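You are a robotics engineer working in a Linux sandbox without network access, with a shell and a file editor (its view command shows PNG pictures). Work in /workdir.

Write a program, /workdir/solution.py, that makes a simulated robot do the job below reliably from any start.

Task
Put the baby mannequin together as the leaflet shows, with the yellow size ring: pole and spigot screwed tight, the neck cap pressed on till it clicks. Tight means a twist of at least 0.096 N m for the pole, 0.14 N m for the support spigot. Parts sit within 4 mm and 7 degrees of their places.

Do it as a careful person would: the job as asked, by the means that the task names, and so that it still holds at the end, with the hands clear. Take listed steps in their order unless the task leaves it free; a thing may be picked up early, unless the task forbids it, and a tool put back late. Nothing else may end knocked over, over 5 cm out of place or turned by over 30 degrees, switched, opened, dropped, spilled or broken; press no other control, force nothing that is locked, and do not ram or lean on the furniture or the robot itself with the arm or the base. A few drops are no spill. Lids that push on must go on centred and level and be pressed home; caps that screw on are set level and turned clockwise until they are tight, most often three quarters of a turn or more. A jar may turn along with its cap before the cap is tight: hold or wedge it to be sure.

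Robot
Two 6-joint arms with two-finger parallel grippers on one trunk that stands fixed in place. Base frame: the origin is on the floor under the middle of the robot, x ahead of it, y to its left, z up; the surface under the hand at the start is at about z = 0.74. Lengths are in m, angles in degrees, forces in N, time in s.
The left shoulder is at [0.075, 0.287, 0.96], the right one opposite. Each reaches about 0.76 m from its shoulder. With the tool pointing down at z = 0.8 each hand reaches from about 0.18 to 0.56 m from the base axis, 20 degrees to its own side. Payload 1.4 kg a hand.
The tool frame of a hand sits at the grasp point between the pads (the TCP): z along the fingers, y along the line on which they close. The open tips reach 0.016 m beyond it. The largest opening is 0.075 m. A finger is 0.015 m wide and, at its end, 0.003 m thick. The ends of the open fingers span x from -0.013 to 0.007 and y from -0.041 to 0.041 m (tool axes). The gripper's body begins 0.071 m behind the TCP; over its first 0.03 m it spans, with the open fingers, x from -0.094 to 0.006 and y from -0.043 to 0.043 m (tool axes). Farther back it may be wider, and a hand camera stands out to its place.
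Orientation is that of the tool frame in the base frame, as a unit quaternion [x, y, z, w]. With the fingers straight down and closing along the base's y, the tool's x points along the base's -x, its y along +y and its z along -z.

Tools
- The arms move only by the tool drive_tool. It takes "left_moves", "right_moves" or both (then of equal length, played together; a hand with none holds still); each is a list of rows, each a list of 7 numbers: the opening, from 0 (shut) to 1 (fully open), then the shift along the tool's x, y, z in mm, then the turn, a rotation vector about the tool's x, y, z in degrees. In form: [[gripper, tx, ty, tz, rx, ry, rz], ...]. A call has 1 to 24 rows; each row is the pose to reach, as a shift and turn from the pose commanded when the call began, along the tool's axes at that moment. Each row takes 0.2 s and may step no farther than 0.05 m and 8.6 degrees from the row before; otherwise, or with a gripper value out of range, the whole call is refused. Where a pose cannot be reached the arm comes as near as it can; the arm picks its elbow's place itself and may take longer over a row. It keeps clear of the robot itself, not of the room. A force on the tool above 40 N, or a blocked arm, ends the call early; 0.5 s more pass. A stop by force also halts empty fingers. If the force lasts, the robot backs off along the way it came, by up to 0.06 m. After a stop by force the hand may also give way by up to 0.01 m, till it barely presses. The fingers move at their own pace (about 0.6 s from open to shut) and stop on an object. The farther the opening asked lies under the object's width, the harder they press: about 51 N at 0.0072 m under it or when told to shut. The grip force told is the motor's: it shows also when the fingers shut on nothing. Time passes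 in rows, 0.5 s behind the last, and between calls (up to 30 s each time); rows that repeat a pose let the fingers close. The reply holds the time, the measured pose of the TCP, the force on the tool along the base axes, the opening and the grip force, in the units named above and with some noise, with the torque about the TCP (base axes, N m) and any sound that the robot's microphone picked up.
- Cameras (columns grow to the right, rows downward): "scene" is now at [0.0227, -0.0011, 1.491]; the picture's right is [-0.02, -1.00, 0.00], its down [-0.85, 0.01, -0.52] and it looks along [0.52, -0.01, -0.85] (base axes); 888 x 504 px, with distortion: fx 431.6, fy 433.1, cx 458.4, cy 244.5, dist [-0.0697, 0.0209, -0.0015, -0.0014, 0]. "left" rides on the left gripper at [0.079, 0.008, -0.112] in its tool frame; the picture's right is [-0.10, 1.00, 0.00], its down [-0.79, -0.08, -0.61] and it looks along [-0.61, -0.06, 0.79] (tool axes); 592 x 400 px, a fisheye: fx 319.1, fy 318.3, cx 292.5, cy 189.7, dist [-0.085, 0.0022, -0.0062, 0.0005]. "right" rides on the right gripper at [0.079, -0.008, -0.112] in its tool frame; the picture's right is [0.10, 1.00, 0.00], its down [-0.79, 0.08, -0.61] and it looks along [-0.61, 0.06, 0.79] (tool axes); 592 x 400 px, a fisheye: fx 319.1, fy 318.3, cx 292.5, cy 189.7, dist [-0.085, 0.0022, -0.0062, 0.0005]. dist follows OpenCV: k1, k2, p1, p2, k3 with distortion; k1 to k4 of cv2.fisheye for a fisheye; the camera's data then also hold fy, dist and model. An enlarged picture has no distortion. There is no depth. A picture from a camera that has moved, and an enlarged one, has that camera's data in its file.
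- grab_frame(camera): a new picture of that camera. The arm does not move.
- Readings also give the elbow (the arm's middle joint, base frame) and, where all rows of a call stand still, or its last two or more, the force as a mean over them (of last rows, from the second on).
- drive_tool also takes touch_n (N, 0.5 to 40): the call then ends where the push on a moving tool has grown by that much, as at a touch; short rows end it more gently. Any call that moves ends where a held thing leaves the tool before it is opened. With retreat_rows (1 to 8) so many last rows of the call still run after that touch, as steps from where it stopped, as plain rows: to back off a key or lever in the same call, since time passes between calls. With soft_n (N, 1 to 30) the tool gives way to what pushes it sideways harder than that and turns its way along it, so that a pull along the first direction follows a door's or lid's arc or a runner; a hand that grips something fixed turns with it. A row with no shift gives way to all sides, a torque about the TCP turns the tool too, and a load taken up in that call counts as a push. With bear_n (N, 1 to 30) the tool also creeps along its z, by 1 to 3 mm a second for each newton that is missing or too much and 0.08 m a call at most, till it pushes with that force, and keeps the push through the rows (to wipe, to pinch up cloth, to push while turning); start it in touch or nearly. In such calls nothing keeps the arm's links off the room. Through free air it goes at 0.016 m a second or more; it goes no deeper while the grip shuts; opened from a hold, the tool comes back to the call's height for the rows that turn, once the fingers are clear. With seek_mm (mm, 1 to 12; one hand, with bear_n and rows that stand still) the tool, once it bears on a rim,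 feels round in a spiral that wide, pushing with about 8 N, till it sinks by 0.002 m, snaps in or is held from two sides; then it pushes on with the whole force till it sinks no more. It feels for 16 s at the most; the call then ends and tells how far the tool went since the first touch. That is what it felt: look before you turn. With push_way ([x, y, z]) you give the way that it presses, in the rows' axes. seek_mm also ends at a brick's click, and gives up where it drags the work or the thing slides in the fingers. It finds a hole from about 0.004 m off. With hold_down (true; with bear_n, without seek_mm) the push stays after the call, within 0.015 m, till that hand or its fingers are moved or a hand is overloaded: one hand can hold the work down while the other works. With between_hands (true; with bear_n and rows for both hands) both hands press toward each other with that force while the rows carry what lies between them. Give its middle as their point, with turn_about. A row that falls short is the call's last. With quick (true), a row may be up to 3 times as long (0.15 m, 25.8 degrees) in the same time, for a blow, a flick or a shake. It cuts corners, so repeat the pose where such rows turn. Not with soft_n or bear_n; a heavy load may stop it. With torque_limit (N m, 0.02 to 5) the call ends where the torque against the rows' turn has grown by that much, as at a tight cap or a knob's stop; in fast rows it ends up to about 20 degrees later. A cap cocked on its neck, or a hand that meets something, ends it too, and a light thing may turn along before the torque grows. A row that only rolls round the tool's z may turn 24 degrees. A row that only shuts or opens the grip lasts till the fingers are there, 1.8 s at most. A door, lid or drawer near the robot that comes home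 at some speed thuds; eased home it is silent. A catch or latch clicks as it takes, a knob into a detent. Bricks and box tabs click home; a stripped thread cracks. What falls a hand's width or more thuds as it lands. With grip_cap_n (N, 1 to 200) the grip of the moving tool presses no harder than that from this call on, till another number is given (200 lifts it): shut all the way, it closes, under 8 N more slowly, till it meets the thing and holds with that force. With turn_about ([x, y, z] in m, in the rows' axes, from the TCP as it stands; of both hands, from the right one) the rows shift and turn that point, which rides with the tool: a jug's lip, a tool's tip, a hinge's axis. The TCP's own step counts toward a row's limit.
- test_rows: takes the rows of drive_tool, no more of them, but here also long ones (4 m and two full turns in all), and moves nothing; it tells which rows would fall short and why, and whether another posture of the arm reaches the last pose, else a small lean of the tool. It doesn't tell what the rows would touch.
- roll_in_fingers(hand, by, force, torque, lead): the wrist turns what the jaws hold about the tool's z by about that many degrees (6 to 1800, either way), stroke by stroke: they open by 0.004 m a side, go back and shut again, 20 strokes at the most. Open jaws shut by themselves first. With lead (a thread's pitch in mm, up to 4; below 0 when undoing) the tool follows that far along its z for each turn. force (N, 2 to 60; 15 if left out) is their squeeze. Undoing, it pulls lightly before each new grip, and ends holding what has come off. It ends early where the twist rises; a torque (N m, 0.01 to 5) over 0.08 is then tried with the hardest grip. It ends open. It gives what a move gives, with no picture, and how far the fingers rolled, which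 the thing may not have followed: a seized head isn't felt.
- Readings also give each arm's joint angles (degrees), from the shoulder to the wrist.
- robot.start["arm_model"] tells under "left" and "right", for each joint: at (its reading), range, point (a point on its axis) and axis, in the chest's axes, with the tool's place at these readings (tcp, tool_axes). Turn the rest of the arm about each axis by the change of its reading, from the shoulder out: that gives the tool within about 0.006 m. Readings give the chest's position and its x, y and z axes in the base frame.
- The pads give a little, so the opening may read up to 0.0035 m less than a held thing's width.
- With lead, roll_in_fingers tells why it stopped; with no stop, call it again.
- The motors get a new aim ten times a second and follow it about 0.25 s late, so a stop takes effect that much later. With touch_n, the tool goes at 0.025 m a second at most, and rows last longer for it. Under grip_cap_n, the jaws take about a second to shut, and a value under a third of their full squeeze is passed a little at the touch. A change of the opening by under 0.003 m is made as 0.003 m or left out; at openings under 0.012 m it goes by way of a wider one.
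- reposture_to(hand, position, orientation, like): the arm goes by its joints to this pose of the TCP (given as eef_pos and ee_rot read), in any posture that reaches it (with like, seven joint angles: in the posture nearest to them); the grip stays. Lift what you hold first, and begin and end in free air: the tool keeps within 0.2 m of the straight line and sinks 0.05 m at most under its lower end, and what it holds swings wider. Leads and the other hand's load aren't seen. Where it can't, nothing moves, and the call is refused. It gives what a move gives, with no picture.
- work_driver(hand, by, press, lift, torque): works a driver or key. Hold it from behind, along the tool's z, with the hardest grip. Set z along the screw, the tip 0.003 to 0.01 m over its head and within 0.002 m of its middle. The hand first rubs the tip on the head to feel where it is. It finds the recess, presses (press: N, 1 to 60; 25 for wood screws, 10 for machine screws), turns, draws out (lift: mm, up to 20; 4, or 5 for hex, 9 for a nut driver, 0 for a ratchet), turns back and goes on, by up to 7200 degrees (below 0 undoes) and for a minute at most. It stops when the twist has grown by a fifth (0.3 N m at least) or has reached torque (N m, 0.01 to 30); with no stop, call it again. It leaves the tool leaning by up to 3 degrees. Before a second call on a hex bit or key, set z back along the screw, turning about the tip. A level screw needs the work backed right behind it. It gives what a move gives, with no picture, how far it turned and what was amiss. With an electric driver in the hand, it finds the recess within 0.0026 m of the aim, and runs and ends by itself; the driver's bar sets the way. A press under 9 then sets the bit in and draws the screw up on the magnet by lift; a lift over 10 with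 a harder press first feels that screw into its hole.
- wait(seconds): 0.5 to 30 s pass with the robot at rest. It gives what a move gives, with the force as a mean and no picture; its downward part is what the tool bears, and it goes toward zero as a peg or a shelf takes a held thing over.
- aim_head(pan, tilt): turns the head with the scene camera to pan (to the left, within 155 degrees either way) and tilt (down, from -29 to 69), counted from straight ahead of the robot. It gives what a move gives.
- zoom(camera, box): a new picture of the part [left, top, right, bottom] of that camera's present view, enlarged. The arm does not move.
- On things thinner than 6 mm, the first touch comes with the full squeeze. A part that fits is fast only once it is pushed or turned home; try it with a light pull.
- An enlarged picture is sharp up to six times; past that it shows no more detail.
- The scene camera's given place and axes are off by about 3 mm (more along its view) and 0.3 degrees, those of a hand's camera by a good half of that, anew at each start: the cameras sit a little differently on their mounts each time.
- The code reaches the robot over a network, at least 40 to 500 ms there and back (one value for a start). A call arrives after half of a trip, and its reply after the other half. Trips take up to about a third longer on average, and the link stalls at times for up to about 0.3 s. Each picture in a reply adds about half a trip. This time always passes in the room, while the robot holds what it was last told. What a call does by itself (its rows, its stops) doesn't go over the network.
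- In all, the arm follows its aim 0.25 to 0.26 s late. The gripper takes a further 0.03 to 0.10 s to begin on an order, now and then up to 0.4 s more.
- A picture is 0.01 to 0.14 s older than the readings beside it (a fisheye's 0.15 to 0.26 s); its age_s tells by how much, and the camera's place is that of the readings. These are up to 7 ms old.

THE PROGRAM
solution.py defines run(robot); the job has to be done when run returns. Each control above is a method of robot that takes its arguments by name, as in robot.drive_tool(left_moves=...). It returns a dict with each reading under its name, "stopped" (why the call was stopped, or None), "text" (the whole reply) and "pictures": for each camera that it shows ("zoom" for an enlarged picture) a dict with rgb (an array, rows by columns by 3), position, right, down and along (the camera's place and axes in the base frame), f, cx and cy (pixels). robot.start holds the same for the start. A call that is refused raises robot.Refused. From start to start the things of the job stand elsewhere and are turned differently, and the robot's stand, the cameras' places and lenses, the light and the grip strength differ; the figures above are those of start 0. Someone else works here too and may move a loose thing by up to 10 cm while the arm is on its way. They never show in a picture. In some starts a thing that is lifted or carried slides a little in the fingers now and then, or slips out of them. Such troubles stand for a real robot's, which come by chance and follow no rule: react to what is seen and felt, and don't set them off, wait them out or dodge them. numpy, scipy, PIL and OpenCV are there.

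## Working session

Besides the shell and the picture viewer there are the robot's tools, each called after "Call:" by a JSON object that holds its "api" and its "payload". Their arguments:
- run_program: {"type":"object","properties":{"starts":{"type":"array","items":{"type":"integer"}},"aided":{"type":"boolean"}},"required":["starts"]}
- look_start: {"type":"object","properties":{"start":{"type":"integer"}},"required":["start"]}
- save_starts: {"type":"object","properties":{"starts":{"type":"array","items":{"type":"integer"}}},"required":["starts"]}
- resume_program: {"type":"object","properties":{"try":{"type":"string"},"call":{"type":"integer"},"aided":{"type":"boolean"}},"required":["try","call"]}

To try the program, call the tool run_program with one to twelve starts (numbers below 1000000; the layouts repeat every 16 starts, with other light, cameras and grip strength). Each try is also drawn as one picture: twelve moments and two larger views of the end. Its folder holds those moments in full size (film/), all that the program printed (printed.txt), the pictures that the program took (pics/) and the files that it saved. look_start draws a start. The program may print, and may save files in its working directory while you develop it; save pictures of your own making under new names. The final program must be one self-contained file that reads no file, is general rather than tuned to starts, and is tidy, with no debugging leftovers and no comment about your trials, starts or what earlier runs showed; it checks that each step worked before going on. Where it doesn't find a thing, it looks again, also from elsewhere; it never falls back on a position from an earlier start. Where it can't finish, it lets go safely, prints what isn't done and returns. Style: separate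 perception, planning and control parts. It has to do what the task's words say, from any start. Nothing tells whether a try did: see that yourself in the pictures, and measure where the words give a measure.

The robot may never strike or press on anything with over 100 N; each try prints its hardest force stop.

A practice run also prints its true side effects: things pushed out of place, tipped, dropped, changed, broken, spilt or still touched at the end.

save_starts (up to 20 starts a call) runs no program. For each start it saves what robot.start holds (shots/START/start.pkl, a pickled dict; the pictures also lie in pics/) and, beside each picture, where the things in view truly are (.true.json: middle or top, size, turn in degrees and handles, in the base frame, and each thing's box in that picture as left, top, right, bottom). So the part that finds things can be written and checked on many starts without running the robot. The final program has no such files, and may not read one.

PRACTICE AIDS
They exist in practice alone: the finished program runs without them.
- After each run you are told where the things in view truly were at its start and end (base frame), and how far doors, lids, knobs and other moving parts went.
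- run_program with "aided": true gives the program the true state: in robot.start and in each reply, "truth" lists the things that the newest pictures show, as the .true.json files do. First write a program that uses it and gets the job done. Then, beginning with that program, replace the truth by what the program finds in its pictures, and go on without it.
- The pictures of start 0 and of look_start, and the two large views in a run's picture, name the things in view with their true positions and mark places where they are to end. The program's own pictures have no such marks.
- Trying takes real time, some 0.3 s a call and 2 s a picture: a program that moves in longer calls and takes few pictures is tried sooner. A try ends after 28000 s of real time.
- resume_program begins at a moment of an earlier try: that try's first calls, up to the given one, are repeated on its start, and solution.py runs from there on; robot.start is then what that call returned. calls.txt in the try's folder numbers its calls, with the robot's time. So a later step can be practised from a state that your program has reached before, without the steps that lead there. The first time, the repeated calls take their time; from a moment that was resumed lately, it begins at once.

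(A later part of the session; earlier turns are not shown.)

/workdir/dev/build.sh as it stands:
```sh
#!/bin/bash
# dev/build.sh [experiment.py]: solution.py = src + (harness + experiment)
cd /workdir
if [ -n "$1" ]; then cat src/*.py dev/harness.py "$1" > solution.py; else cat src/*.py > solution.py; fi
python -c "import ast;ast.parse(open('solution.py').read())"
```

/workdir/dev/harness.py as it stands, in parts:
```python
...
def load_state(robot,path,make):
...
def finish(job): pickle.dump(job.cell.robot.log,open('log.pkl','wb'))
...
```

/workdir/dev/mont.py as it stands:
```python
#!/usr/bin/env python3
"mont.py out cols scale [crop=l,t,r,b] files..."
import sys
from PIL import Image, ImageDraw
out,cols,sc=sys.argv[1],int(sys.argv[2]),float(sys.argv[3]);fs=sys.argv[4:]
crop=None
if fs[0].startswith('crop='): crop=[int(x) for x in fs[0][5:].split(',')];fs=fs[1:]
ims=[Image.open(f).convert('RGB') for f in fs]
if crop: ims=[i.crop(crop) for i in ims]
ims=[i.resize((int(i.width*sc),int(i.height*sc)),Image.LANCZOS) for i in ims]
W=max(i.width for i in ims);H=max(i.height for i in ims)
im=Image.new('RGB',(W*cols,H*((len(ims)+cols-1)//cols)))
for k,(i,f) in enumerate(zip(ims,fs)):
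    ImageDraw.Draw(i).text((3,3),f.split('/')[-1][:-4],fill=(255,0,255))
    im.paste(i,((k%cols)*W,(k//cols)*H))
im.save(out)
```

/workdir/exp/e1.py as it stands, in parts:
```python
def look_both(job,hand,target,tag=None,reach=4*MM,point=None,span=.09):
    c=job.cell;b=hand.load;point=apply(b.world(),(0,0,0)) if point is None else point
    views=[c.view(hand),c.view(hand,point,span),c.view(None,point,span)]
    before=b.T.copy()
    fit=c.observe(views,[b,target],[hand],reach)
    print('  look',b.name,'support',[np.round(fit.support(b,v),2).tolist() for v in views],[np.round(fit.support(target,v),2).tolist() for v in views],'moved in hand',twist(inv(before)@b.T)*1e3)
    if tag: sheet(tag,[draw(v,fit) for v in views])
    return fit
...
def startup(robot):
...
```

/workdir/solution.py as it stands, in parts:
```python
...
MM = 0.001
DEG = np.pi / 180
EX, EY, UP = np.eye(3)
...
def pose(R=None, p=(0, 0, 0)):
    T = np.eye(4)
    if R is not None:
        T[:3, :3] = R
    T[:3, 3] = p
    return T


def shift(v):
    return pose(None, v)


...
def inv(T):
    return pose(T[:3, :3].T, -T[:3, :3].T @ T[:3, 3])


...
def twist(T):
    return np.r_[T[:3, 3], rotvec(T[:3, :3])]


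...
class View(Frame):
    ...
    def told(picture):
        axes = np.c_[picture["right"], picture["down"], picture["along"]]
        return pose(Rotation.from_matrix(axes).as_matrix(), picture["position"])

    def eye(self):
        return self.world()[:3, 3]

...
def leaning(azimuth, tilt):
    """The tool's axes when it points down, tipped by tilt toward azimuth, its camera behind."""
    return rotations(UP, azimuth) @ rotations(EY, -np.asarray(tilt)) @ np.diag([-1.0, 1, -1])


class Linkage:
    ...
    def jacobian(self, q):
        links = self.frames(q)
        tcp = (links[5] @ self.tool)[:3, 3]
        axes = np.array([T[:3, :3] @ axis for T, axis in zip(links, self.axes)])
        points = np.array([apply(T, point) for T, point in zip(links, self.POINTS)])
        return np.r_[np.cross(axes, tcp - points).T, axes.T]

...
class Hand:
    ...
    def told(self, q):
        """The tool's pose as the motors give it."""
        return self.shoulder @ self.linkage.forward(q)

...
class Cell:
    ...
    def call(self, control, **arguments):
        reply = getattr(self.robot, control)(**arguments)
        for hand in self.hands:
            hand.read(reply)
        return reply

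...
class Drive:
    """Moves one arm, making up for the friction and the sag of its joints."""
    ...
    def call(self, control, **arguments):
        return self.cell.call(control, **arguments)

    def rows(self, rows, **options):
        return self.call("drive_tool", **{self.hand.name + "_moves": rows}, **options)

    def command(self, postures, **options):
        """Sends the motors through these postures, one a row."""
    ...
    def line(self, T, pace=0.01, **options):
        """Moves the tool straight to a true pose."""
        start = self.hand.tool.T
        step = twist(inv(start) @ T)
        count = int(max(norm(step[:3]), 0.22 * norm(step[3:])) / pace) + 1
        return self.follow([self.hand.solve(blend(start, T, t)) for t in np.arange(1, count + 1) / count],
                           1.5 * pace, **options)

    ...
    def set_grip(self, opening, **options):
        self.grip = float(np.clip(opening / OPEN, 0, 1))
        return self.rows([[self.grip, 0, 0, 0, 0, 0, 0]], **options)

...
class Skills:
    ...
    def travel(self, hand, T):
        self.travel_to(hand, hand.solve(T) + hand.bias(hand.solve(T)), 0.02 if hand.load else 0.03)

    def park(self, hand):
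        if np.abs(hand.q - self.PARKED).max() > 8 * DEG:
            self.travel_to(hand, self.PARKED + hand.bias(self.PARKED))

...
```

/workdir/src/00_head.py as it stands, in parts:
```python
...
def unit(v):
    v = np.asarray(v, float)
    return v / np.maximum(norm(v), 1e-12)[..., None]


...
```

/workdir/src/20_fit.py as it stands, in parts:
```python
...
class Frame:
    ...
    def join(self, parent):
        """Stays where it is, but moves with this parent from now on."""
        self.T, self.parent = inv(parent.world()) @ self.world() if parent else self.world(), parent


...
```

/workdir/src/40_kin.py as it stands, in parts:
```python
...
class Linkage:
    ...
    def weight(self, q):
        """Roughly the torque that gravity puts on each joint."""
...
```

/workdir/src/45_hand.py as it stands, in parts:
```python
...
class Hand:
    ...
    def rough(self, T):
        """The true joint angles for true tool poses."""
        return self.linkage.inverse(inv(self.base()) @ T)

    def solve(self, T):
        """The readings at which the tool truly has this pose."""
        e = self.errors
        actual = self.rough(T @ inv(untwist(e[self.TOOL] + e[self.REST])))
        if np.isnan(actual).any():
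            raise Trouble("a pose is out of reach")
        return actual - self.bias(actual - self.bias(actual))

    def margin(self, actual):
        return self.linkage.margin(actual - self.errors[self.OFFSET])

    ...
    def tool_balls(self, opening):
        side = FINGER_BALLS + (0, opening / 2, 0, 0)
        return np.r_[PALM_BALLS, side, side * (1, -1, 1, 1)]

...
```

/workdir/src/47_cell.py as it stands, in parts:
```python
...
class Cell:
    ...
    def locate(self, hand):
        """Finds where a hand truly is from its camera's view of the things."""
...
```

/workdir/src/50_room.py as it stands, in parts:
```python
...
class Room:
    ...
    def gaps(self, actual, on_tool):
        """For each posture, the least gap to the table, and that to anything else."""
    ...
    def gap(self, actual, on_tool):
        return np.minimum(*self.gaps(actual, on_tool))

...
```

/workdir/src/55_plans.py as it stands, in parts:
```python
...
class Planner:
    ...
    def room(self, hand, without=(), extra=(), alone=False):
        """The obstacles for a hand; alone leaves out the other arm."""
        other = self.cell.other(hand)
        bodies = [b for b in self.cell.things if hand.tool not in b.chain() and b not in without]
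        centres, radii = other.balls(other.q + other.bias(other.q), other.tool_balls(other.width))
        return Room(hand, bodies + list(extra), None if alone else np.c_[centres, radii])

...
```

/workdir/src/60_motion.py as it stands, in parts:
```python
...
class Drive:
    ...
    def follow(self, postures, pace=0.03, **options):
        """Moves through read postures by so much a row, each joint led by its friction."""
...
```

```bash
cd /workdir; head -45 runs/012_start0/printed.txt | cut -c1-200; sed -n 60,90p runs/012_start0/calls.txt | tr '\n' ';'; python dev/mont.py /tmp/a.png 1 0.8 runs/012_start0/cover15.jpg runs/012_start0/cover_down.jpg
```

```text
foot true [0.409, 0.007, 0.756] tilt 0 yaw 81.0 | est-true [-0.5   0.21  0.5 ] tilt 0.0 yaw 81
cover true [0.497, -0.16, 0.746] tilt 0 yaw -68.0 | est-true [-0.57 -0.69  0.  ] tilt 0.0 yaw -68
yellow true [0.408, -0.484, 0.749] tilt 0 yaw 152.0 | est-true [-0.07 -1.31  0.  ] tilt 0.0 yaw 152
hip true [0.462, 0.229, 0.807] tilt 0 yaw -91.0 | est-true [0.17 1.2  0.15] tilt 0.0 yaw -91
waist true [0.61, 0.21, 0.787] tilt 0 yaw 86.0 | est-true [0.43 1.1  0.15] tilt 0.0 yaw 86
chest true [0.45, 0.413, 0.809] tilt 0 yaw 167.0 | est-true [ 0.16  1.5  -0.5 ] tilt 0.0 yaw 167
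neck true [0.362, -0.368, 0.761] tilt 0 yaw 148.0 | est-true [-0.05 -0.41  0.5 ] tilt 0.0 yaw 148
arm true [0.601, -0.433, 0.763] tilt 99 yaw 52.0 | est-true [-0.07 -1.03  0.07] tilt 98.3 yaw 50
arm true [0.546, 0.045, 0.762] tilt 67 yaw -38.0 | est-true [-0.43  0.59 -0.64] tilt 68.0 yaw -37
pole true [0.419, -0.164, 0.749] tilt 90 yaw -9.0 | est-true [-0.49  0.01 -0.08] tilt 90.6 yaw -11
spigot true [0.61, -0.113, 0.752] tilt 95 yaw 59.0 | est-true [-0.15 -0.09 -0.05] tilt 94.2 yaw 104
cap true [0.511, -0.36, 0.753] tilt 0 yaw -85.0 | est-true [ 0.36 -0.58  0.5 ] tilt 0.0 yaw -85
board true [0.36, -0.222, 0.752] tilt 0 yaw -83.0 | est-true [ 0.29 -0.26 -0.  ] tilt 0.0 yaw -83
blue true [0.472, -0.29, 0.749] tilt 0 yaw -90.0 | est-true [-0.25 -0.72  0.  ] tilt 0.0 yaw -90
locate left True True 0.611356648339164
locate left True True 0.712615545234502
locate left True True 0.5515993886377586
locate left True True 0.7322134862495242
locate right True True 0.6720890120241747
locate right True True 0.9684292771716456
locate right True True 0.7294352523172808
locate right True True 1.0176183176116986
[saved calibrated at call 38]
plan 1.081850850089337 right 163 4.504091501235962
pick look (np.float64(0.6592299487734853), np.float64(184.91400063096262)) (np.float64(0.7488309828229237), np.float64(569.4859624368335))
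pick look (np.float64(0.6769759705859918), np.float64(189.5532717640777)) (np.float64(0.7458253906215595), np.float64(550.4191382787109))
before trim [-0.11  0.48 -2.   -2.68  1.6   4.52]
after trim [ 0.55 -0.13  0.78  2.32 -1.64  0.49]
width 49.3 54.0 51.9
cover true [0.494, -0.161, 0.778] tilt 1 yaw -59.0 | est-true [-0.54  0.75 -0.86] tilt 0.8 yaw -68
  look cover support [[0.57, 77.17], [0.7, 101.39], [0.0, 0.0]] [[0.85, 76.52], [0.74, 15.2], [0.48, 8.24]] moved in hand [ 1.05 -0.01  1.15  0.84  7.62  7.55]
cover true [0.407, 0.01, 0.801] tilt 1 yaw 164.0 | est-true [ 0.25 -0.76  0.86] tilt 1.1 yaw 156
  aim 0.028 line [ 2.15  0.53 26.67  2.2  -1.83  0.94] trim [ 3.51 -2.09 28.2  -0.94  1.11  8.3 ] False 6
  look cover support [[0.59, 81.1], [0.69, 100.03], [0.0, 0.0]] [[0.85, 59.28], [0.65, 4.91], [0.57, 10.26]] moved in hand [0.01 0.02 0.07 0.23 1.16 1.76]
cover true [0.408, 0.01, 0.782] tilt 0 yaw 165.0 | est-true [-0.65 -0.48  0.85] tilt 0.2 yaw 156
  aim 0.015 line [ 0.57 -1.43 17.62 -5.22 -1.43 -1.66] trim [-0.18  0.89 11.13  4.99 -0.13  1.16] False 6
  look cover support [[0.56, 77.54], [0.65, 93.82], [0.0, 0.0]] [[0.86, 55.58], [0.58, 4.36], [0.75, 10.45]] moved in hand [-0.    0.01  0.    1.45  0.6   0.45]
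cover true [0.408, 0.007, 0.765] tilt 1 yaw 165.0 | est-true [-0.25 -0.17  0.56] tilt 0.6 yaw 156
  aim 0.015 line [ 0.07  0.77 10.82  7.19 -0.44  0.03] trim [-0.63 -1.08 17.92 -5.21  2.03  0.64] False 6
[saved cover_hover at call 80]
right hand would fall short: row 2 (row 2: joint 6 at its end (1 is at the shoulder); short by 0.651 m and 0.0 degrees; no clear posture reaches the last pose from here)
time: 130.8
left_eef_pos: [0.1804, 0.5259, 0.9982]
left_ee_rot: [-0.513, 0.858, 0.012, 0.02]
left_force: [-0.6, -0.2, -0.2]
60 93.5 s drive_tool;61 93.7 s grab_frame;62 94.0 s zoom;63 94.3 s zoom;64 96.1 s drive_tool;65 97.2 s drive_tool;66 98.2 s drive_tool;67 99.3 s drive_tool;68 100.4 s drive_tool;69 101.5 s drive_tool;70 102.6 s drive_tool;71 102.8 s grab_frame;72 103.0 s zoom;73 103.3 s zoom;74 104.8 s drive_tool;75 105.9 s drive_tool;76 107.0 s drive_tool;77 108.2 s drive_tool;78 109.3 s drive_tool;79 110.5 s drive_tool;80 111.6 s drive_tool;81 111.8 s test_rows;82 130.8 s drive_tool;83 131.0 s grab_frame;84 131.3 s zoom;85 131.6 s zoom;86 132.9 s drive_tool;87 135.0 s drive_tool;88 140.6 s drive_tool;89 145.3 s drive_tool;90 145.5 s grab_frame;
```

View /tmp/a.png

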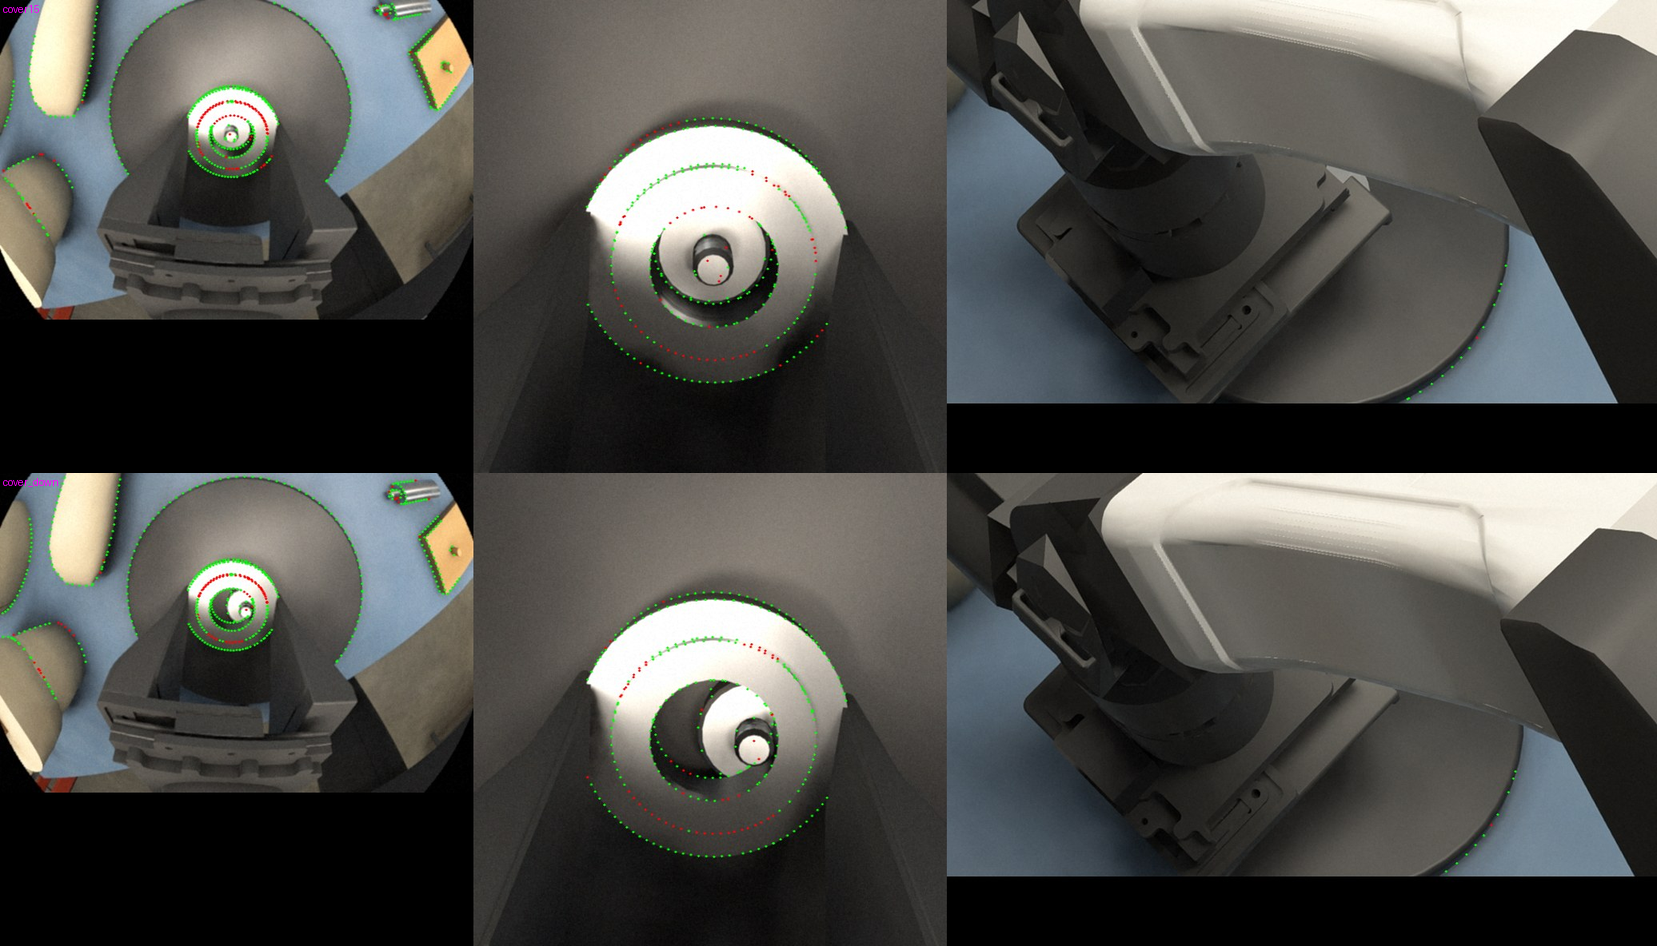

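```bash
cd /workdir
cat exp/e1.py > /tmp/e.py; cat >> /tmp/e.py <<'E'
def run(robot):
    job=load_state(robot,'/workdir/runs/012_start0/calibrated.pkl',Skills);c=job.cell;rng=np.random.default_rng(0);L=[];M=[]
    try:
        l,r=c.hands
        job.travel(l,pose(leaning(-20*DEG,45*DEG),(.45,.2,1.0)));job.travel(r,pose(leaning(20*DEG,0),(.42,-.2,.9)))
        for n in range(420):
            j=rng.integers(6);hold=1 if n%3 else 2;a=rng.uniform(.7,2.)*Drive.PLAY[j]+(rng.uniform(.2,.9)*DEG if j==0 else 0)
            if hold==1: a+=.3*DEG
            a*=rng.choice([-1,1]);rows={};q0={}
            for h in c.hands:
                d=job.drives[h];q0[h]=h.q.copy();base=h.q+d.sag;qs=[base]+[base+np.eye(6)[j]*a]*hold+[base]
                back=inv(h.told(d.aim));st=[twist(back@h.told(q)) for q in qs];d.aim=base
                rows[h.name+'_moves']=[[1.0,*(s[:3]/MM).tolist(),*(s[3:]/DEG).tolist()] for s in st]
            c.call('drive_tool',**rows)
            L.append((j,hold,a/DEG,[(h.q-q0[h])/DEG for h in c.hands]))
        print([job.drives[h].sag/DEG for h in c.hands])
        job.park(l);d=job.drives[r];d.set_grip(0)
        for az,tilt in((20,0),(20,35),(70,35)):
            T=pose(leaning(az*DEG,tilt*DEG),(.53,-.07,.77));job.travel(r,shift(UP*.03)@T);d.line(shift(UP*-.016)@T);q0=r.q.copy();J=r.linkage.jacobian(q0)
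            K=np.array([80,80,80,10,10,10.])
            for F in [(0,0,-f) for f in(0,2,4,6,8,10,12,14,16,12,8,4,0)]+[(0,0,-12),(3,0,-12),(-3,0,-12),(0,3,-12),(0,-3,-12),(0,0,-12),(0,0,0)]:
                qa=q0+J[:3].T@F/K;rep=d.command([qa]*4);M.append((az,tilt,F,qa,r.q.copy(),rep['right_mean force'] if 'right_mean force' in rep else rep['right_force'],rep['right_torque'],rep['stopped']))
                print(az,tilt,F,(r.told(r.q)-r.told(q0))[:3,3]/MM,(qa-r.q)/DEG,M[-1][5],rep['stopped'])
            d.line(shift(UP*.03)@T)
    finally: pickle.dump((L,M),open('id.pkl','wb'));finish(job)
E
dev/build.sh /tmp/e.py
```

```text
(no output)
```

Call:
{"api": "resume_program", "payload": {"try": "012_start0", "call": 38, "aided": true}}

```text
start 0: the program crashed; ended at 649 s after 424 calls; force stops 0; side effects: none; picture: runs/013_start0/film.png
truly, at the start (base frame, m): mannequin foot middle [0.409, 0.007, 0.756], turned 81.0 degrees; cover ring middle [0.497, -0.16, 0.746], turned -68.0 degrees; yellow size ring middle [0.408, -0.484, 0.749], turned 152.0 degrees; hip piece middle [0.462, 0.229, 0.807], turned -91.0 degrees; waist piece middle [0.61, 0.21, 0.787], turned 86.0 degrees; chest piece middle [0.45, 0.413, 0.809], turned 167.0 degrees; neck piece middle [0.362, -0.368, 0.761], turned 148.0 degrees; mannequin arm middle [0.601, -0.433, 0.763], turned 52.0 degrees; mannequin arm middle [0.546, 0.045, 0.762], turned -38.0 degrees; pole middle [0.419, -0.164, 0.749], turned -9.0 degrees; support spigot middle [0.61, -0.113, 0.752], turned 59.0 degrees; neck cap middle [0.511, -0.36, 0.753], turned -85.0 degrees; peg board middle [0.36, -0.222, 0.752], turned -83.0 degrees; blue size ring middle [0.472, -0.29, 0.749], turned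 -90.0 degrees; arm holder middle [0.63, -0.234, 0.817], turned -88.0 degrees
truly, at the end (base frame, m): mannequin foot middle [0.409, 0.007, 0.756], turned 81.0 degrees; cover ring middle [0.497, -0.16, 0.746], turned -68.0 degrees; yellow size ring middle [0.408, -0.484, 0.749], turned 152.0 degrees; hip piece middle [0.462, 0.229, 0.807], turned -91.0 degrees; waist piece middle [0.61, 0.21, 0.787], turned 86.0 degrees; chest piece middle [0.45, 0.413, 0.809], turned 167.0 degrees; neck piece middle [0.362, -0.368, 0.761], turned 148.0 degrees; mannequin arm middle [0.616, -0.435, 0.763], turned 63.0 degrees; mannequin arm middle [0.546, 0.045, 0.762], turned -38.0 degrees; pole middle [0.419, -0.164, 0.749], turned -9.0 degrees; support spigot middle [0.61, -0.113, 0.752], turned 59.0 degrees; neck cap middle [0.503, -0.349, 0.753], turned -71.0 degrees; blue size ring middle [0.472, -0.29, 0.749], turned -90.0 degrees; arm holder middle [0.631, -0.234, 0.817], turned -88.0 degrees; peg board middle [0.36, -0.222, 0.752], turned -83.0 degrees; bagged jumper middle [0.88, -0.46, 0.757], turned -94.0 degrees
[array([-0.19, -0.17, -0.12, -0.49, -0.15, -0.23]), array([-0.24,  0.18, -0.71,  0.37,  0.09,  0.07])]
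Traceback (most recent call last):
  File "solution.py", line 1378, in run
    T=pose(leaning(az*DEG,tilt*DEG),(.53,-.07,.77));job.travel(r,shift(UP*.03)@T);d.line(shift(UP*-.016)@T);q0=r.q.copy();J=r.linkage.jacobian(q0)
                                                    ~~~~~~~~~~^^^^^^^^^^^^^^^^^^^
  File "solution.py", line 1199, in travel
    self.travel_to(hand, hand.solve(T) + hand.bias(hand.solve(T)), 0.02 if hand.load else 0.03)
                         ~~~~~~~~~~^^^
  File "solution.py", line 757, in solve
    raise Trouble("a pose is out of reach")
<run_path>.Trouble: a pose is out of reach
```

```bash
cd /workdir; cat > /tmp/p.py <<'E'
import pickle,numpy as np
import cv2
L,M=pickle.load(open('runs/013_start0/id.pkl','rb'))
img=np.full((620,1500,3),255,np.uint8)
for k in range(2):
  for j in range(6):
    ox,oy=j*250+125,k*310+155
    cv2.line(img,(ox-120,oy),(ox+120,oy),(0,0,0));cv2.line(img,(ox,oy-150),(ox,oy+150),(0,0,0))
    for a in(-3,-2,-1,1,2,3): cv2.line(img,(ox+a*38,oy-150),(ox+a*38,oy+150),(220,220,220))
    for a in(-1,-.5,.5,1): cv2.line(img,(ox-120,int(oy+a*120)),(ox+120,int(oy+a*120)),(220,220,220))
    for jj,hold,a,d in L:
        if jj==j: cv2.circle(img,(int(ox+a*38),int(oy-d[k][j]*120)),3,(255,0,0) if hold==1 else (0,0,255),-1)
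cv2.imwrite('/tmp/a.png',img)
np.set_printoptions(precision=3,suppress=True)
for k in range(2):
  for j in range(6):
    D=np.array([d[k] for jj,h,a,d in L if jj==j]);print(k,j,'mean',D.mean(0),'sd',D.std(0))
E
python /tmp/p.py
```

```text
0 0 mean [-0.177 -0.004  0.003 -0.008 -0.007 -0.021] sd [0.305 0.027 0.022 0.027 0.052 0.039]
0 1 mean [-0.014 -0.032 -0.001 -0.003  0.     0.002] sd [0.072 0.491 0.025 0.034 0.052 0.031]
0 2 mean [-0.028  0.002  0.095  0.003 -0.003 -0.001] sd [0.085 0.027 0.226 0.031 0.05  0.033]
0 3 mean [-0.022 -0.005 -0.001 -0.09   0.001 -0.003] sd [0.068 0.024 0.02  0.236 0.049 0.031]
0 4 mean [-0.047 -0.009  0.002 -0.001 -0.074 -0.003] sd [0.082 0.023 0.021 0.024 0.208 0.037]
0 5 mean [-0.043 -0.006  0.004 -0.007 -0.008 -0.149] sd [0.074 0.024 0.021 0.027 0.048 0.234]
1 0 mean [-0.192 -0.052  0.257 -0.194  0.    -0.011] sd [0.241 0.993 1.569 1.001 0.064 0.037]
1 1 mean [-0.017  0.089  0.099 -0.177  0.003  0.006] sd [0.059 1.039 1.666 0.943 0.077 0.036]
1 2 mean [-0.015  0.145 -0.313  0.038  0.004  0.   ] sd [0.053 1.072 1.586 1.044 0.049 0.036]
1 3 mean [-0.023 -0.111  0.079  0.003 -0.016  0.002] sd [0.062 0.748 1.356 0.903 0.118 0.038]
1 4 mean [-0.039  0.294 -0.372  0.16   0.007 -0.003] sd [0.057 1.117 1.583 0.985 0.147 0.036]
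1 5 mean [-0.03   0.195 -0.22   0.115  0.01  -0.028] sd [0.054 1.105 1.544 1.021 0.111 0.173]
```

View /tmp/a.png

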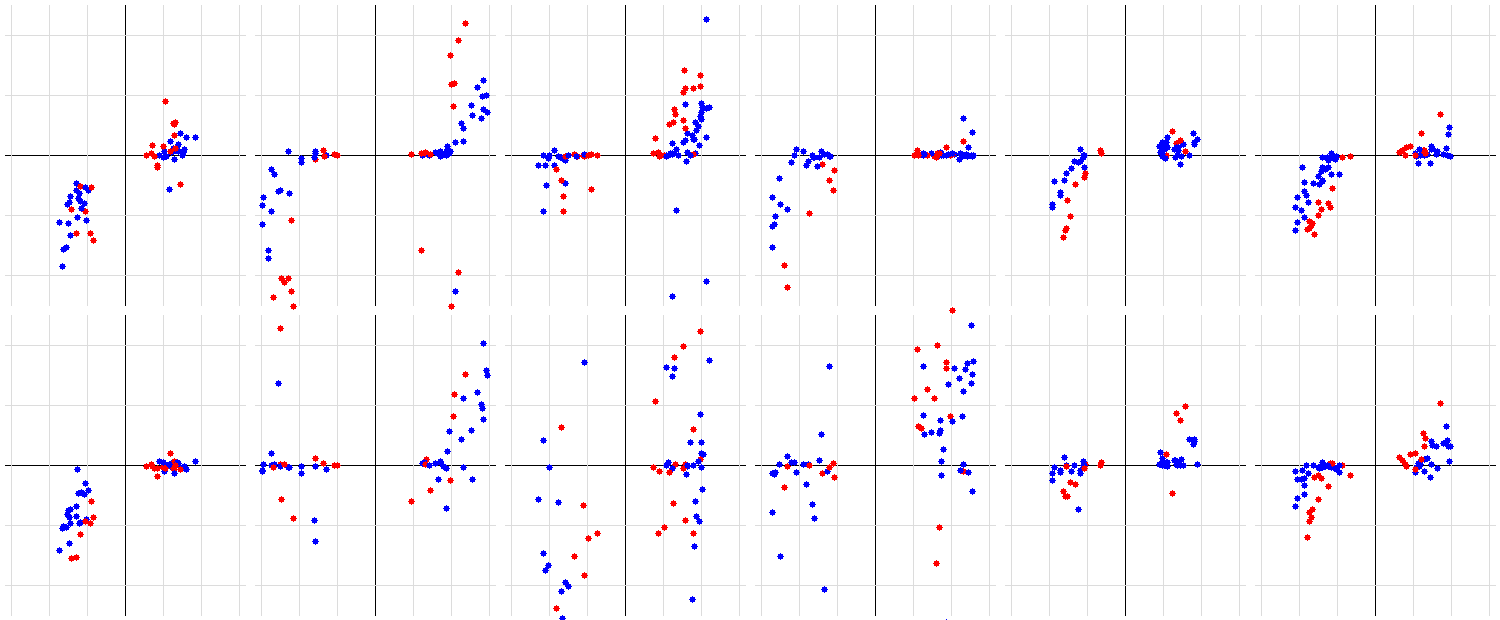

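```bash
cd /workdir; cat exp/e1.py > /tmp/e.py; cat >> /tmp/e.py <<'E'
def run(robot):
    job=startup(robot);c=job.cell;rng=np.random.default_rng(0);L=[];M=[]
    try:
      for h in c.hands:
        d=job.drives[h]
        for n in range(36):
            while True:
                T=pose(leaning(rng.uniform(-80,40)*DEG*h.side,rng.uniform(-10,55)*DEG),(rng.uniform(.33,.65),h.side*rng.uniform(0,.45),rng.uniform(.98,1.12)))
                if n%3: T=shift(unit(rng.normal(size=3))*rng.uniform(.015,.04))@h.tool.T
                if h.margin(h.rough(T))>5*DEG and T[2,3]>.96 and job.planner.room(h).gap(h.rough(T)[None],h.tool_balls(.075))[0]>.03: break
            d.sag[:]=0;q0=h.q.copy();q=h.solve(T)
            d.follow([q],.03 if n%3==0 else .01);L.append((h.name,n%3,q-q0,q-h.q,h.linkage.weight(q)))
        d.sag[:]=0;job.park(h)
      r=c.hands[1];d=job.drives[r];d.set_grip(0)
      for az,tilt in((20,0),(20,35),(70,35)):
            spots=[pose(leaning(az*DEG,tilt*DEG),(x,y,.77)) for x in np.arange(.38,.6,.02) for y in np.arange(-.5,0,.02)]
            a=r.rough(np.array(spots));ok=r.margin(a)>8*DEG;g=np.where(ok,job.planner.room(r).gaps(np.nan_to_num(a),r.tool_balls(0))[1],0);T=spots[g.argmax()]
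            job.travel(r,shift(UP*.03)@T);d.sag[:]=0;c.locate(r);d.line(shift(UP*-.016)@T);q0=r.q.copy();J=r.linkage.jacobian(q0)
            K=np.array([80,80,80,10,10,10.])
            for F in [(0,0,-f) for f in(0,4,8,12,16,20,16,12,8,4,0)]+[(0,0,-14),(4,0,-14),(-4,0,-14),(0,4,-14),(0,-4,-14),(0,0,-14),(0,0,0)]:
                qa=q0+J[:3].T@F/K;rep=d.command([qa]*4);M.append((az,tilt,F,qa,r.q.copy(),rep['right_force'],rep['right_torque'],rep['stopped'],r.linkage.jacobian(r.q)))
                print(az,tilt,F,(r.told(r.q)-r.told(q0))[:3,3]/MM,(qa-r.q)/DEG,M[-1][5],rep['stopped'])
            d.line(shift(UP*.03)@T)
    finally: pickle.dump((L,M),open('id.pkl','wb'));finish(job)
E
dev/build.sh /tmp/e.py
```

```text
(no output)
```

Call:
{"api": "run_program", "payload": {"starts": [0,21], "aided": true}}

```text
start 0: the program ran to its end; ended at 328 s after 179 calls; force stops 0; side effects: none; picture: runs/014_start0/film.png
truly, at the start (base frame, m): mannequin foot middle [0.409, 0.007, 0.756], turned 81.0 degrees; cover ring middle [0.497, -0.16, 0.746], turned -68.0 degrees; yellow size ring middle [0.408, -0.484, 0.749], turned 152.0 degrees; hip piece middle [0.462, 0.229, 0.807], turned -91.0 degrees; waist piece middle [0.61, 0.21, 0.787], turned 86.0 degrees; chest piece middle [0.45, 0.413, 0.809], turned 167.0 degrees; neck piece middle [0.362, -0.368, 0.761], turned 148.0 degrees; mannequin arm middle [0.601, -0.433, 0.763], turned 52.0 degrees; mannequin arm middle [0.546, 0.045, 0.762], turned -38.0 degrees; pole middle [0.419, -0.164, 0.749], turned -9.0 degrees; support spigot middle [0.61, -0.113, 0.752], turned 59.0 degrees; neck cap middle [0.511, -0.36, 0.753], turned -85.0 degrees; peg board middle [0.36, -0.222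, 0.752], turned -83.0 degrees; blue size ring middle [0.472, -0.29, 0.749], turned -90.0 degrees; arm holder middle [0.63, -0.234, 0.817], turned -88.0 degrees
truly, at the end (base frame, m): mannequin foot middle [0.409, 0.007, 0.756], turned 81.0 degrees; cover ring middle [0.497, -0.16, 0.746], turned -68.0 degrees; yellow size ring middle [0.408, -0.484, 0.749], turned 152.0 degrees; hip piece middle [0.462, 0.229, 0.807], turned -91.0 degrees; waist piece middle [0.61, 0.21, 0.787], turned 86.0 degrees; chest piece middle [0.45, 0.413, 0.809], turned 167.0 degrees; neck piece middle [0.364, -0.442, 0.761], turned 147.0 degrees; mannequin arm middle [0.601, -0.433, 0.763], turned 52.0 degrees; mannequin arm middle [0.546, 0.045, 0.762], turned -38.0 degrees; pole middle [0.419, -0.164, 0.749], turned -9.0 degrees; support spigot middle [0.61, -0.113, 0.752], turned 59.0 degrees; neck cap middle [0.511, -0.36, 0.753], turned -85.0 degrees; blue size ring middle [0.472, -0.29, 0.749], turned -90.0 degrees; peg board middle [0.36, -0.222, 0.752], turned -83.0 degrees; arm holder middle [0.63, -0.234, 0.817], turned -88.0 degrees; returns tray middle [0.54, -0.83, 0.775], turned -86.0 degrees
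 [-0.02  0.09  0.    0.   -0.05 -0.01] [-1.0, 0.5, 2.1] None
20 35 (0, 0, -14) [-3.83 -1.74 -3.41] [0.18 3.45 2.37 6.73 2.12 0.38] [1.5, -0.1, 9.8] None
20 35 (4, 0, -14) [-1.   -0.18 -1.71] [ 0.28  3.07  1.28  2.48  1.28 -0.01] [-1.4, -0.6, 9.8] None
20 35 (-4, 0, -14) [-6.85 -1.1  -5.59] [-0.17  3.88  3.14 11.35  3.03  0.7 ] [4.6, -1.1, 13.1] None
20 35 (0, 4, -14) [-3.42  1.85 -3.66] [ 0.93  3.65  2.83  8.72 -1.12  1.2 ] [-0.3, -4.2, 12.4] None
20 35 (0, -4, -14) [-2.83 -4.23 -2.64] [-0.7   3.26  1.89  5.04  5.59 -0.54] [0.0, 3.1, 11.9] None
20 35 (0, 0, -14) [-3.39 -1.39 -3.3 ] [0.11 3.45 2.36 6.84 2.13 0.34] [1.5, -0.4, 12.8] None
20 35 (0, 0, 0) [ 0.32 -0.29  0.78] [-0.    0.12  0.04 -0.07 -0.05  0.  ] [-1.5, 0.8, 3.7] None
70 35 (0, 0, 0) [-0.11  1.12  0.69] [-0.15  0.09  0.05 -0.25  0.   -0.1 ] [-0.3, -0.5, 2.0] None
70 35 (0, 0, -4) [-0.32  0.27 -0.11] [-0.08  1.03  0.49 -0.1   1.21 -0.05] [1.2, -0.1, 4.5] None
70 35 (0, 0, -8) [-0.77 -0.21 -0.76] [-0.05  1.98  0.99 -0.13  2.4   0.03] [0.4, -0.8, 7.0] None
70 35 (0, 0, -12) [-1.44 -0.16 -1.78] [-0.1   2.91  1.42 -0.11  3.53  0.12] [2.3, -0.1, 11.9] None
70 35 (0, 0, -16) [-1.81  0.46 -2.38] [-0.2   3.85  1.92 -0.17  4.8   0.03] [0.6, -0.4, 13.5] None
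70 35 (0, 0, -20) [-2.28 -0.92 -3.47] [-0.04  4.73  2.41 -0.07  6.01  0.16] [0.6, 0.3, 17.7] None
70 35 (0, 0, -16) [-2.04 -0.6  -2.55] [-0.05  3.81  1.94 -0.16  4.79  0.1 ] [0.0, -0.3, 14.5] None
70 35 (0, 0, -12) [-1.54  0.08 -1.86] [-0.13  2.9   1.41 -0.09  3.54 -0.01] [-0.5, -0.1, 11.4] None
70 35 (0, 0, -8) [-1.34  0.06 -1.03] [-0.07  1.96  0.96 -0.2   2.35  0.05] [-0.3, 0.2, 7.9] None
70 35 (0, 0, -4) [-0.15  1.31 -0.15] [-0.18  1.04  0.44 -0.06  1.33 -0.07] [1.0, -0.9, 5.6] None
70 35 (0, 0, 0) [0.01 1.83 0.59] [-0.21  0.1  -0.05 -0.14  0.11 -0.1 ] [-1.8, -0.2, 2.2] None
70 35 (0, 0, -14) [-1.53  0.43 -2.53] [-0.2   3.3   1.69 -0.1   4.15  0.07] [-0.6, 0.4, 11.5] None
70 35 (4, 0, -14) [ 0.44  1.21 -1.65] [ 0.03  2.88  0.66 -4.6   2.66 -0.83] [-3.0, -0.5, 13.4] None
70 35 (-4, 0, -14) [-3.58 -0.52 -2.93] [-0.38  3.78  2.71  4.35  5.71  0.86] [3.2, -1.4, 13.3] None
70 35 (0, 4, -14) [-2.22  2.94 -2.17] [0.67 3.59 2.19 2.09 1.26 0.33] [0.4, -4.0, 12.0] None
70 35 (0, -4, -14) [-1.29 -2.7  -1.86] [-0.84  3.14  1.17 -2.45  7.33 -0.22] [-0.4, 4.3, 11.4] None
70 35 (0, 0, -14) [-1.67 -0.27 -2.05] [-0.1   3.38  1.69 -0.13  4.16  0.03] [0.2, 0.3, 12.0] None
70 35 (0, 0, 0) [-0.4   0.87  0.51] [-0.08  0.09 -0.02 -0.2   0.03 -0.07] [-1.5, 0.8, 2.6] None

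start 21: the program ran to its end; ended at 324 s after 177 calls; force stops 0; side effects: none; picture: runs/014_start21/film.png
truly, at the start (base frame, m): mannequin foot middle [0.5, 0.12, 0.756], turned -90.0 degrees; cover ring middle [0.354, 0.022, 0.746], turned 27.0 degrees; yellow size ring middle [0.683, 0.089, 0.749], turned -60.0 degrees; hip piece middle [0.4, 0.34, 0.807], turned -80.0 degrees; waist piece middle [0.575, 0.347, 0.787], turned -104.0 degrees; chest piece middle [0.566, 0.549, 0.809], turned 45.0 degrees; neck piece middle [0.709, -0.109, 0.761], turned 80.0 degrees; mannequin arm middle [0.558, -0.34, 0.762], turned 72.0 degrees; mannequin arm middle [0.492, -0.115, 0.763], turned 109.0 degrees; pole middle [0.412, -0.167, 0.761], turned -152.0 degrees; support spigot middle [0.613, -0.022, 0.752], turned -14.0 degrees; neck cap middle [0.488, -0.379, 0.753], turned 115.0 degrees; peg board middle [0.39, -0.118, 0.752], turned -96.0 degrees; blue size ring middle [0.478, -0.201, 0.749], turned -101.0 degrees; arm holder middle [0.571, -0.136, 0.817], turned -92.0 degrees
truly, at the end (base frame, m): mannequin foot middle [0.5, 0.12, 0.756], turned -90.0 degrees; cover ring middle [0.354, 0.022, 0.746], turned 27.0 degrees; yellow size ring middle [0.683, 0.089, 0.749], turned -60.0 degrees; hip piece middle [0.4, 0.34, 0.807], turned -80.0 degrees; waist piece middle [0.575, 0.347, 0.787], turned -104.0 degrees; chest piece middle [0.566, 0.549, 0.809], turned 45.0 degrees; neck piece middle [0.709, -0.109, 0.761], turned 80.0 degrees; mannequin arm middle [0.558, -0.34, 0.762], turned 72.0 degrees; mannequin arm middle [0.492, -0.115, 0.763], turned 109.0 degrees; pole middle [0.412, -0.167, 0.761], turned -152.0 degrees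; support spigot middle [0.613, -0.022, 0.752], turned -14.0 degrees; neck cap middle [0.488, -0.379, 0.753], turned 115.0 degrees; blue size ring middle [0.478, -0.201, 0.749], turned -101.0 degrees; peg board middle [0.39, -0.118, 0.752], turned -96.0 degrees; returns tray middle [0.54, -0.73, 0.775], turned -86.0 degrees; arm holder middle [0.571, -0.136, 0.817], turned -92.0 degrees
7 0.6  0.8 ] [-0.06  0.19 -0.09 -0.01  0.04 -0.15] [-2.1, -0.6, 3.0] None
20 35 (0, 0, -14) [-4.03 -0.42 -3.37] [0.18 3.22 2.06 5.56 2.64 0.3 ] [0.3, -0.7, 11.8] None
20 35 (4, 0, -14) [-1.25  0.37 -1.61] [ 0.62  2.94  1.2   1.77  0.96 -0.02] [-3.1, 0.6, 9.3] None
20 35 (-4, 0, -14) [-6.5  -3.15 -3.61] [0.01 3.66 3.04 9.32 4.48 0.72] [3.2, -0.1, 11.4] None
20 35 (0, 4, -14) [-4.41  1.17 -3.5 ] [ 1.06  3.58  2.89  8.61 -0.2   1.24] [1.2, -1.5, 11.2] None
20 35 (0, -4, -14) [-3.37 -3.96 -2.34] [-0.35  2.82  1.52  2.33  5.81 -0.56] [-1.7, 4.3, 12.5] None
20 35 (0, 0, -14) [-3.58  0.09 -3.48] [0.11 3.1  2.31 5.23 2.7  0.23] [-2.5, -0.7, 14.2] None
20 35 (0, 0, 0) [0.51 0.9  0.55] [-0.08  0.04  0.15 -0.31  0.15 -0.19] [-3.5, -1.0, 4.4] None
70 35 (0, 0, 0) [-1.32 -0.78  0.99] [ 0.2   0.11  0.12 -0.51 -0.07  0.  ] [0.0, 0.4, 1.9] None
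70 35 (0, 0, -4) [-1.8  -0.78  0.19] [ 0.22  0.94  0.51 -0.6   1.02  0.09] [-0.1, 0.5, 3.8] None
70 35 (0, 0, -8) [-2.05 -1.04 -0.29] [ 0.18  1.83  0.95 -0.71  1.95  0.17] [0.2, -0.6, 5.6] None
70 35 (0, 0, -12) [-2.24 -1.78 -1.49] [ 0.2   2.58  1.41 -0.69  2.89  0.21] [0.2, 0.1, 10.2] None
70 35 (0, 0, -16) [-2.5  -2.26 -2.31] [ 0.24  3.39  1.85 -0.74  3.92  0.28] [0.9, -1.2, 13.1] None
70 35 (0, 0, -20) [-2.38 -2.28 -2.79] [ 0.2   4.27  2.27 -0.76  4.99  0.26] [1.8, -1.8, 17.4] None
70 35 (0, 0, -16) [-1.91 -1.99 -2.17] [ 0.15  3.42  1.85 -0.64  3.94  0.21] [0.3, -1.8, 16.0] None
70 35 (0, 0, -12) [-2.   -1.53 -1.38] [ 0.14  2.63  1.36 -0.62  2.87  0.24] [-0.4, -1.1, 12.4] None
70 35 (0, 0, -8) [-1.41 -0.96 -0.39] [ 0.11  1.84  0.9  -0.49  1.96  0.06] [0.3, -1.7, 8.7] None
70 35 (0, 0, -4) [-1.13 -0.68  0.3 ] [ 0.11  0.99  0.48 -0.44  0.95  0.05] [0.0, -1.6, 5.8] None
70 35 (0, 0, 0) [-0.96 -0.08  0.95] [ 0.09  0.14  0.03 -0.38 -0.02 -0.01] [-1.4, -0.6, 1.4] None
70 35 (0, 0, -14) [-2.39 -1.88 -1.99] [ 0.23  3.    1.57 -0.64  3.45  0.24] [0.4, -1.3, 11.6] None
70 35 (4, 0, -14) [-0.12 -1.19 -1.07] [ 0.5   2.61  0.6  -4.97  1.63 -0.61] [-2.9, 0.3, 11.1] None
70 35 (-4, 0, -14) [-5.55 -3.18 -2.47] [0.18 3.49 2.43 3.66 5.4  1.09] [4.5, -1.3, 12.9] None
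70 35 (0, 4, -14) [-2.91  0.54 -1.78] [0.99 3.33 2.16 2.08 0.72 0.49] [1.6, -3.6, 11.6] None
70 35 (0, -4, -14) [-2.16 -4.57 -1.22] [-0.35  2.83  0.92 -3.45  6.44 -0.05] [2.0, 1.6, 12.7] None
70 35 (0, 0, -14) [-2.32 -1.76 -1.81] [ 0.23  3.04  1.53 -0.62  3.5   0.24] [0.6, -0.9, 12.3] None
70 35 (0, 0, 0) [-0.79 -0.09  1.1 ] [ 0.1   0.19 -0.01 -0.31  0.02  0.02] [1.0, -2.4, 2.3] None
```

```bash
cd /workdir; cat > /tmp/p.py <<'E'
import pickle,numpy as np
np.set_printoptions(precision=2,suppress=True,linewidth=170)
PLAY=np.array([0.35, 1.35, 1.0, 1.2, 0.85, 0.9])
for s in(0,21):
    L,M=pickle.load(open(f'runs/014_start{s}/id.pkl','rb'))
    for h in('left','right'):
      out=[]
      for j in range(6):
        rows=[(np.sign(dq[j])*(k==0),np.sign(dq[j])*(k>0),w[j]-[0,8,5.5,1.1,0,0][j],1,np.degrees(e[j])) for hh,k,dq,e,w in L if hh==h and abs(dq[j])>.02]
        A=np.array(rows);c=np.linalg.solve(A[:,:-1].T@A[:,:-1]+np.eye(4)*.01,A[:,:-1].T@A[:,-1]);out.append(f'J{j+1} {c} r{np.std(A[:,:-1]@c-A[:,-1]):.2f}')
      print(s,h,' '.join(out[:3]));print('       ',' '.join(out[3:]))
    tau=np.array([-m[8].T@np.r_[m[5],m[6]] for m in M]);e=np.array([m[3]-m[4] for m in M])
    print('K',[np.polyfit(e[:,j],tau[:,j],1).round(1).tolist() for j in range(6)])
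E
python /tmp/p.py; grep -n "^20 0" runs/014_start0/printed.txt | cut -c1-110 | head -12
```

```text
0 left J1 [-0.16  0.02  0.   -0.01] r0.20 J2 [-0.06 -0.07  0.   -0.02] r0.33 J3 [ 0.13 -0.1  -0.05 -0.17] r0.41
        J4 [ 0.4   0.38 -0.68 -0.21] r0.28 J5 [ 0.31  0.11 -0.43  0.03] r0.14 J6 [ 0.36  0.16  0.   -0.01] r0.16
0 right J1 [ 0.06  0.08  0.   -0.06] r0.20 J2 [ 0.3  0.3 -0.1 -0.2] r0.32 J3 [ 0.04  0.11  0.12 -0.27] r0.43
        J4 [-0.1  -0.05  0.35  0.28] r0.28 J5 [ 0.29  0.09 -0.67 -0.01] r0.17 J6 [ 0.5   0.16 -0.   -0.02] r0.18
K [[77.6, 0.1], [70.0, 0.4], [81.1, 0.1], [10.2, 0.1], [10.1, 0.0], [9.9, 0.0]]
21 left J1 [-0.08  0.03  0.   -0.08] r0.23 J2 [-0.21 -0.15  0.02  0.04] r0.38 J3 [-0.14 -0.02  0.21 -0.13] r0.42
        J4 [ 0.31  0.19 -0.42 -0.1 ] r0.27 J5 [ 0.55  0.34  0.06 -0.1 ] r0.20 J6 [ 0.43  0.12 -0.   -0.11] r0.17
21 right J1 [-0.13 -0.03  0.    0.05] r0.14 J2 [ 0.1   0.15 -0.03 -0.09] r0.35 J3 [ 0.02 -0.09 -0.07 -0.16] r0.50
        J4 [0.18 0.32 0.22 0.14] r0.45 J5 [ 0.28 -0.05 -0.39  0.01] r0.11 J6 [ 0.37  0.1   0.   -0.01] r0.12
K [[48.2, 0.1], [69.7, 0.5], [75.3, 0.3], [8.5, 0.2], [9.9, -0.0], [8.9, 0.0]]
24:20 0 (0, 0, 0) [0.04 0.18 0.9 ] [ 0.03  0.11  0.06 -0.18  0.11 -0.09] [0.0, -0.7, 0.6] None
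25:20 0 (0, 0, -4) [-0.21 -0.16  0.19] [ 0.14  1.07  0.53 -0.57 -0.38 -0.01] [2.1, -1.1, 2.5] None
26:20 0 (0, 0, -8) [-0.25  0.38 -0.6 ] [ 0.06  2.    1.01 -0.96 -1.03 -0.  ] [1.4, -0.7, 6.9] None
27:20 0 (0, 0, -12) [-0.26  0.59 -1.4 ] [ 0.08  2.92  1.51 -1.37 -1.56  0.04] [2.6, -1.3, 11.4] None
28:20 0 (0, 0, -16) [-0.55  0.81 -2.1 ] [ 0.07  3.85  2.01 -1.83 -2.16  0.08] [0.2, -0.8, 13.3] None
29:20 0 (0, 0, -20) [-0.9   0.51 -2.89] [ 0.12  4.78  2.48 -2.23 -2.8   0.19] [0.8, -0.3, 17.7] None
30:20 0 (0, 0, -16) [-0.39  0.57 -2.19] [ 0.08  3.86  1.97 -1.72 -2.18  0.13] [0.4, 0.2, 13.8] None
31:20 0 (0, 0, -12) [-0.51  0.09 -1.58] [ 0.15  2.91  1.47 -1.32 -1.55  0.13] [0.3, -0.2, 12.4] None
32:20 0 (0, 0, -8) [-0.48  0.09 -0.69] [ 0.11  2.01  0.96 -0.93 -1.03  0.07] [-0.5, 0.3, 7.7] None
33:20 0 (0, 0, -4) [-0.79 -0.52 -0.1 ] [ 0.2   1.03  0.5  -0.59 -0.42  0.02] [-1.2, 0.6, 4.4] None
34:20 0 (0, 0, 0) [-0.32 -0.3   0.71] [ 0.1   0.1   0.03 -0.17  0.1  -0.01] [-1.3, 0.0, 1.6] None
35:20 0 (0, 0, -14) [-0.4   0.78 -1.67] [ 0.06  3.42  1.72 -1.56 -1.87  0.05] [0.0, -0.7, 10.5] None
```

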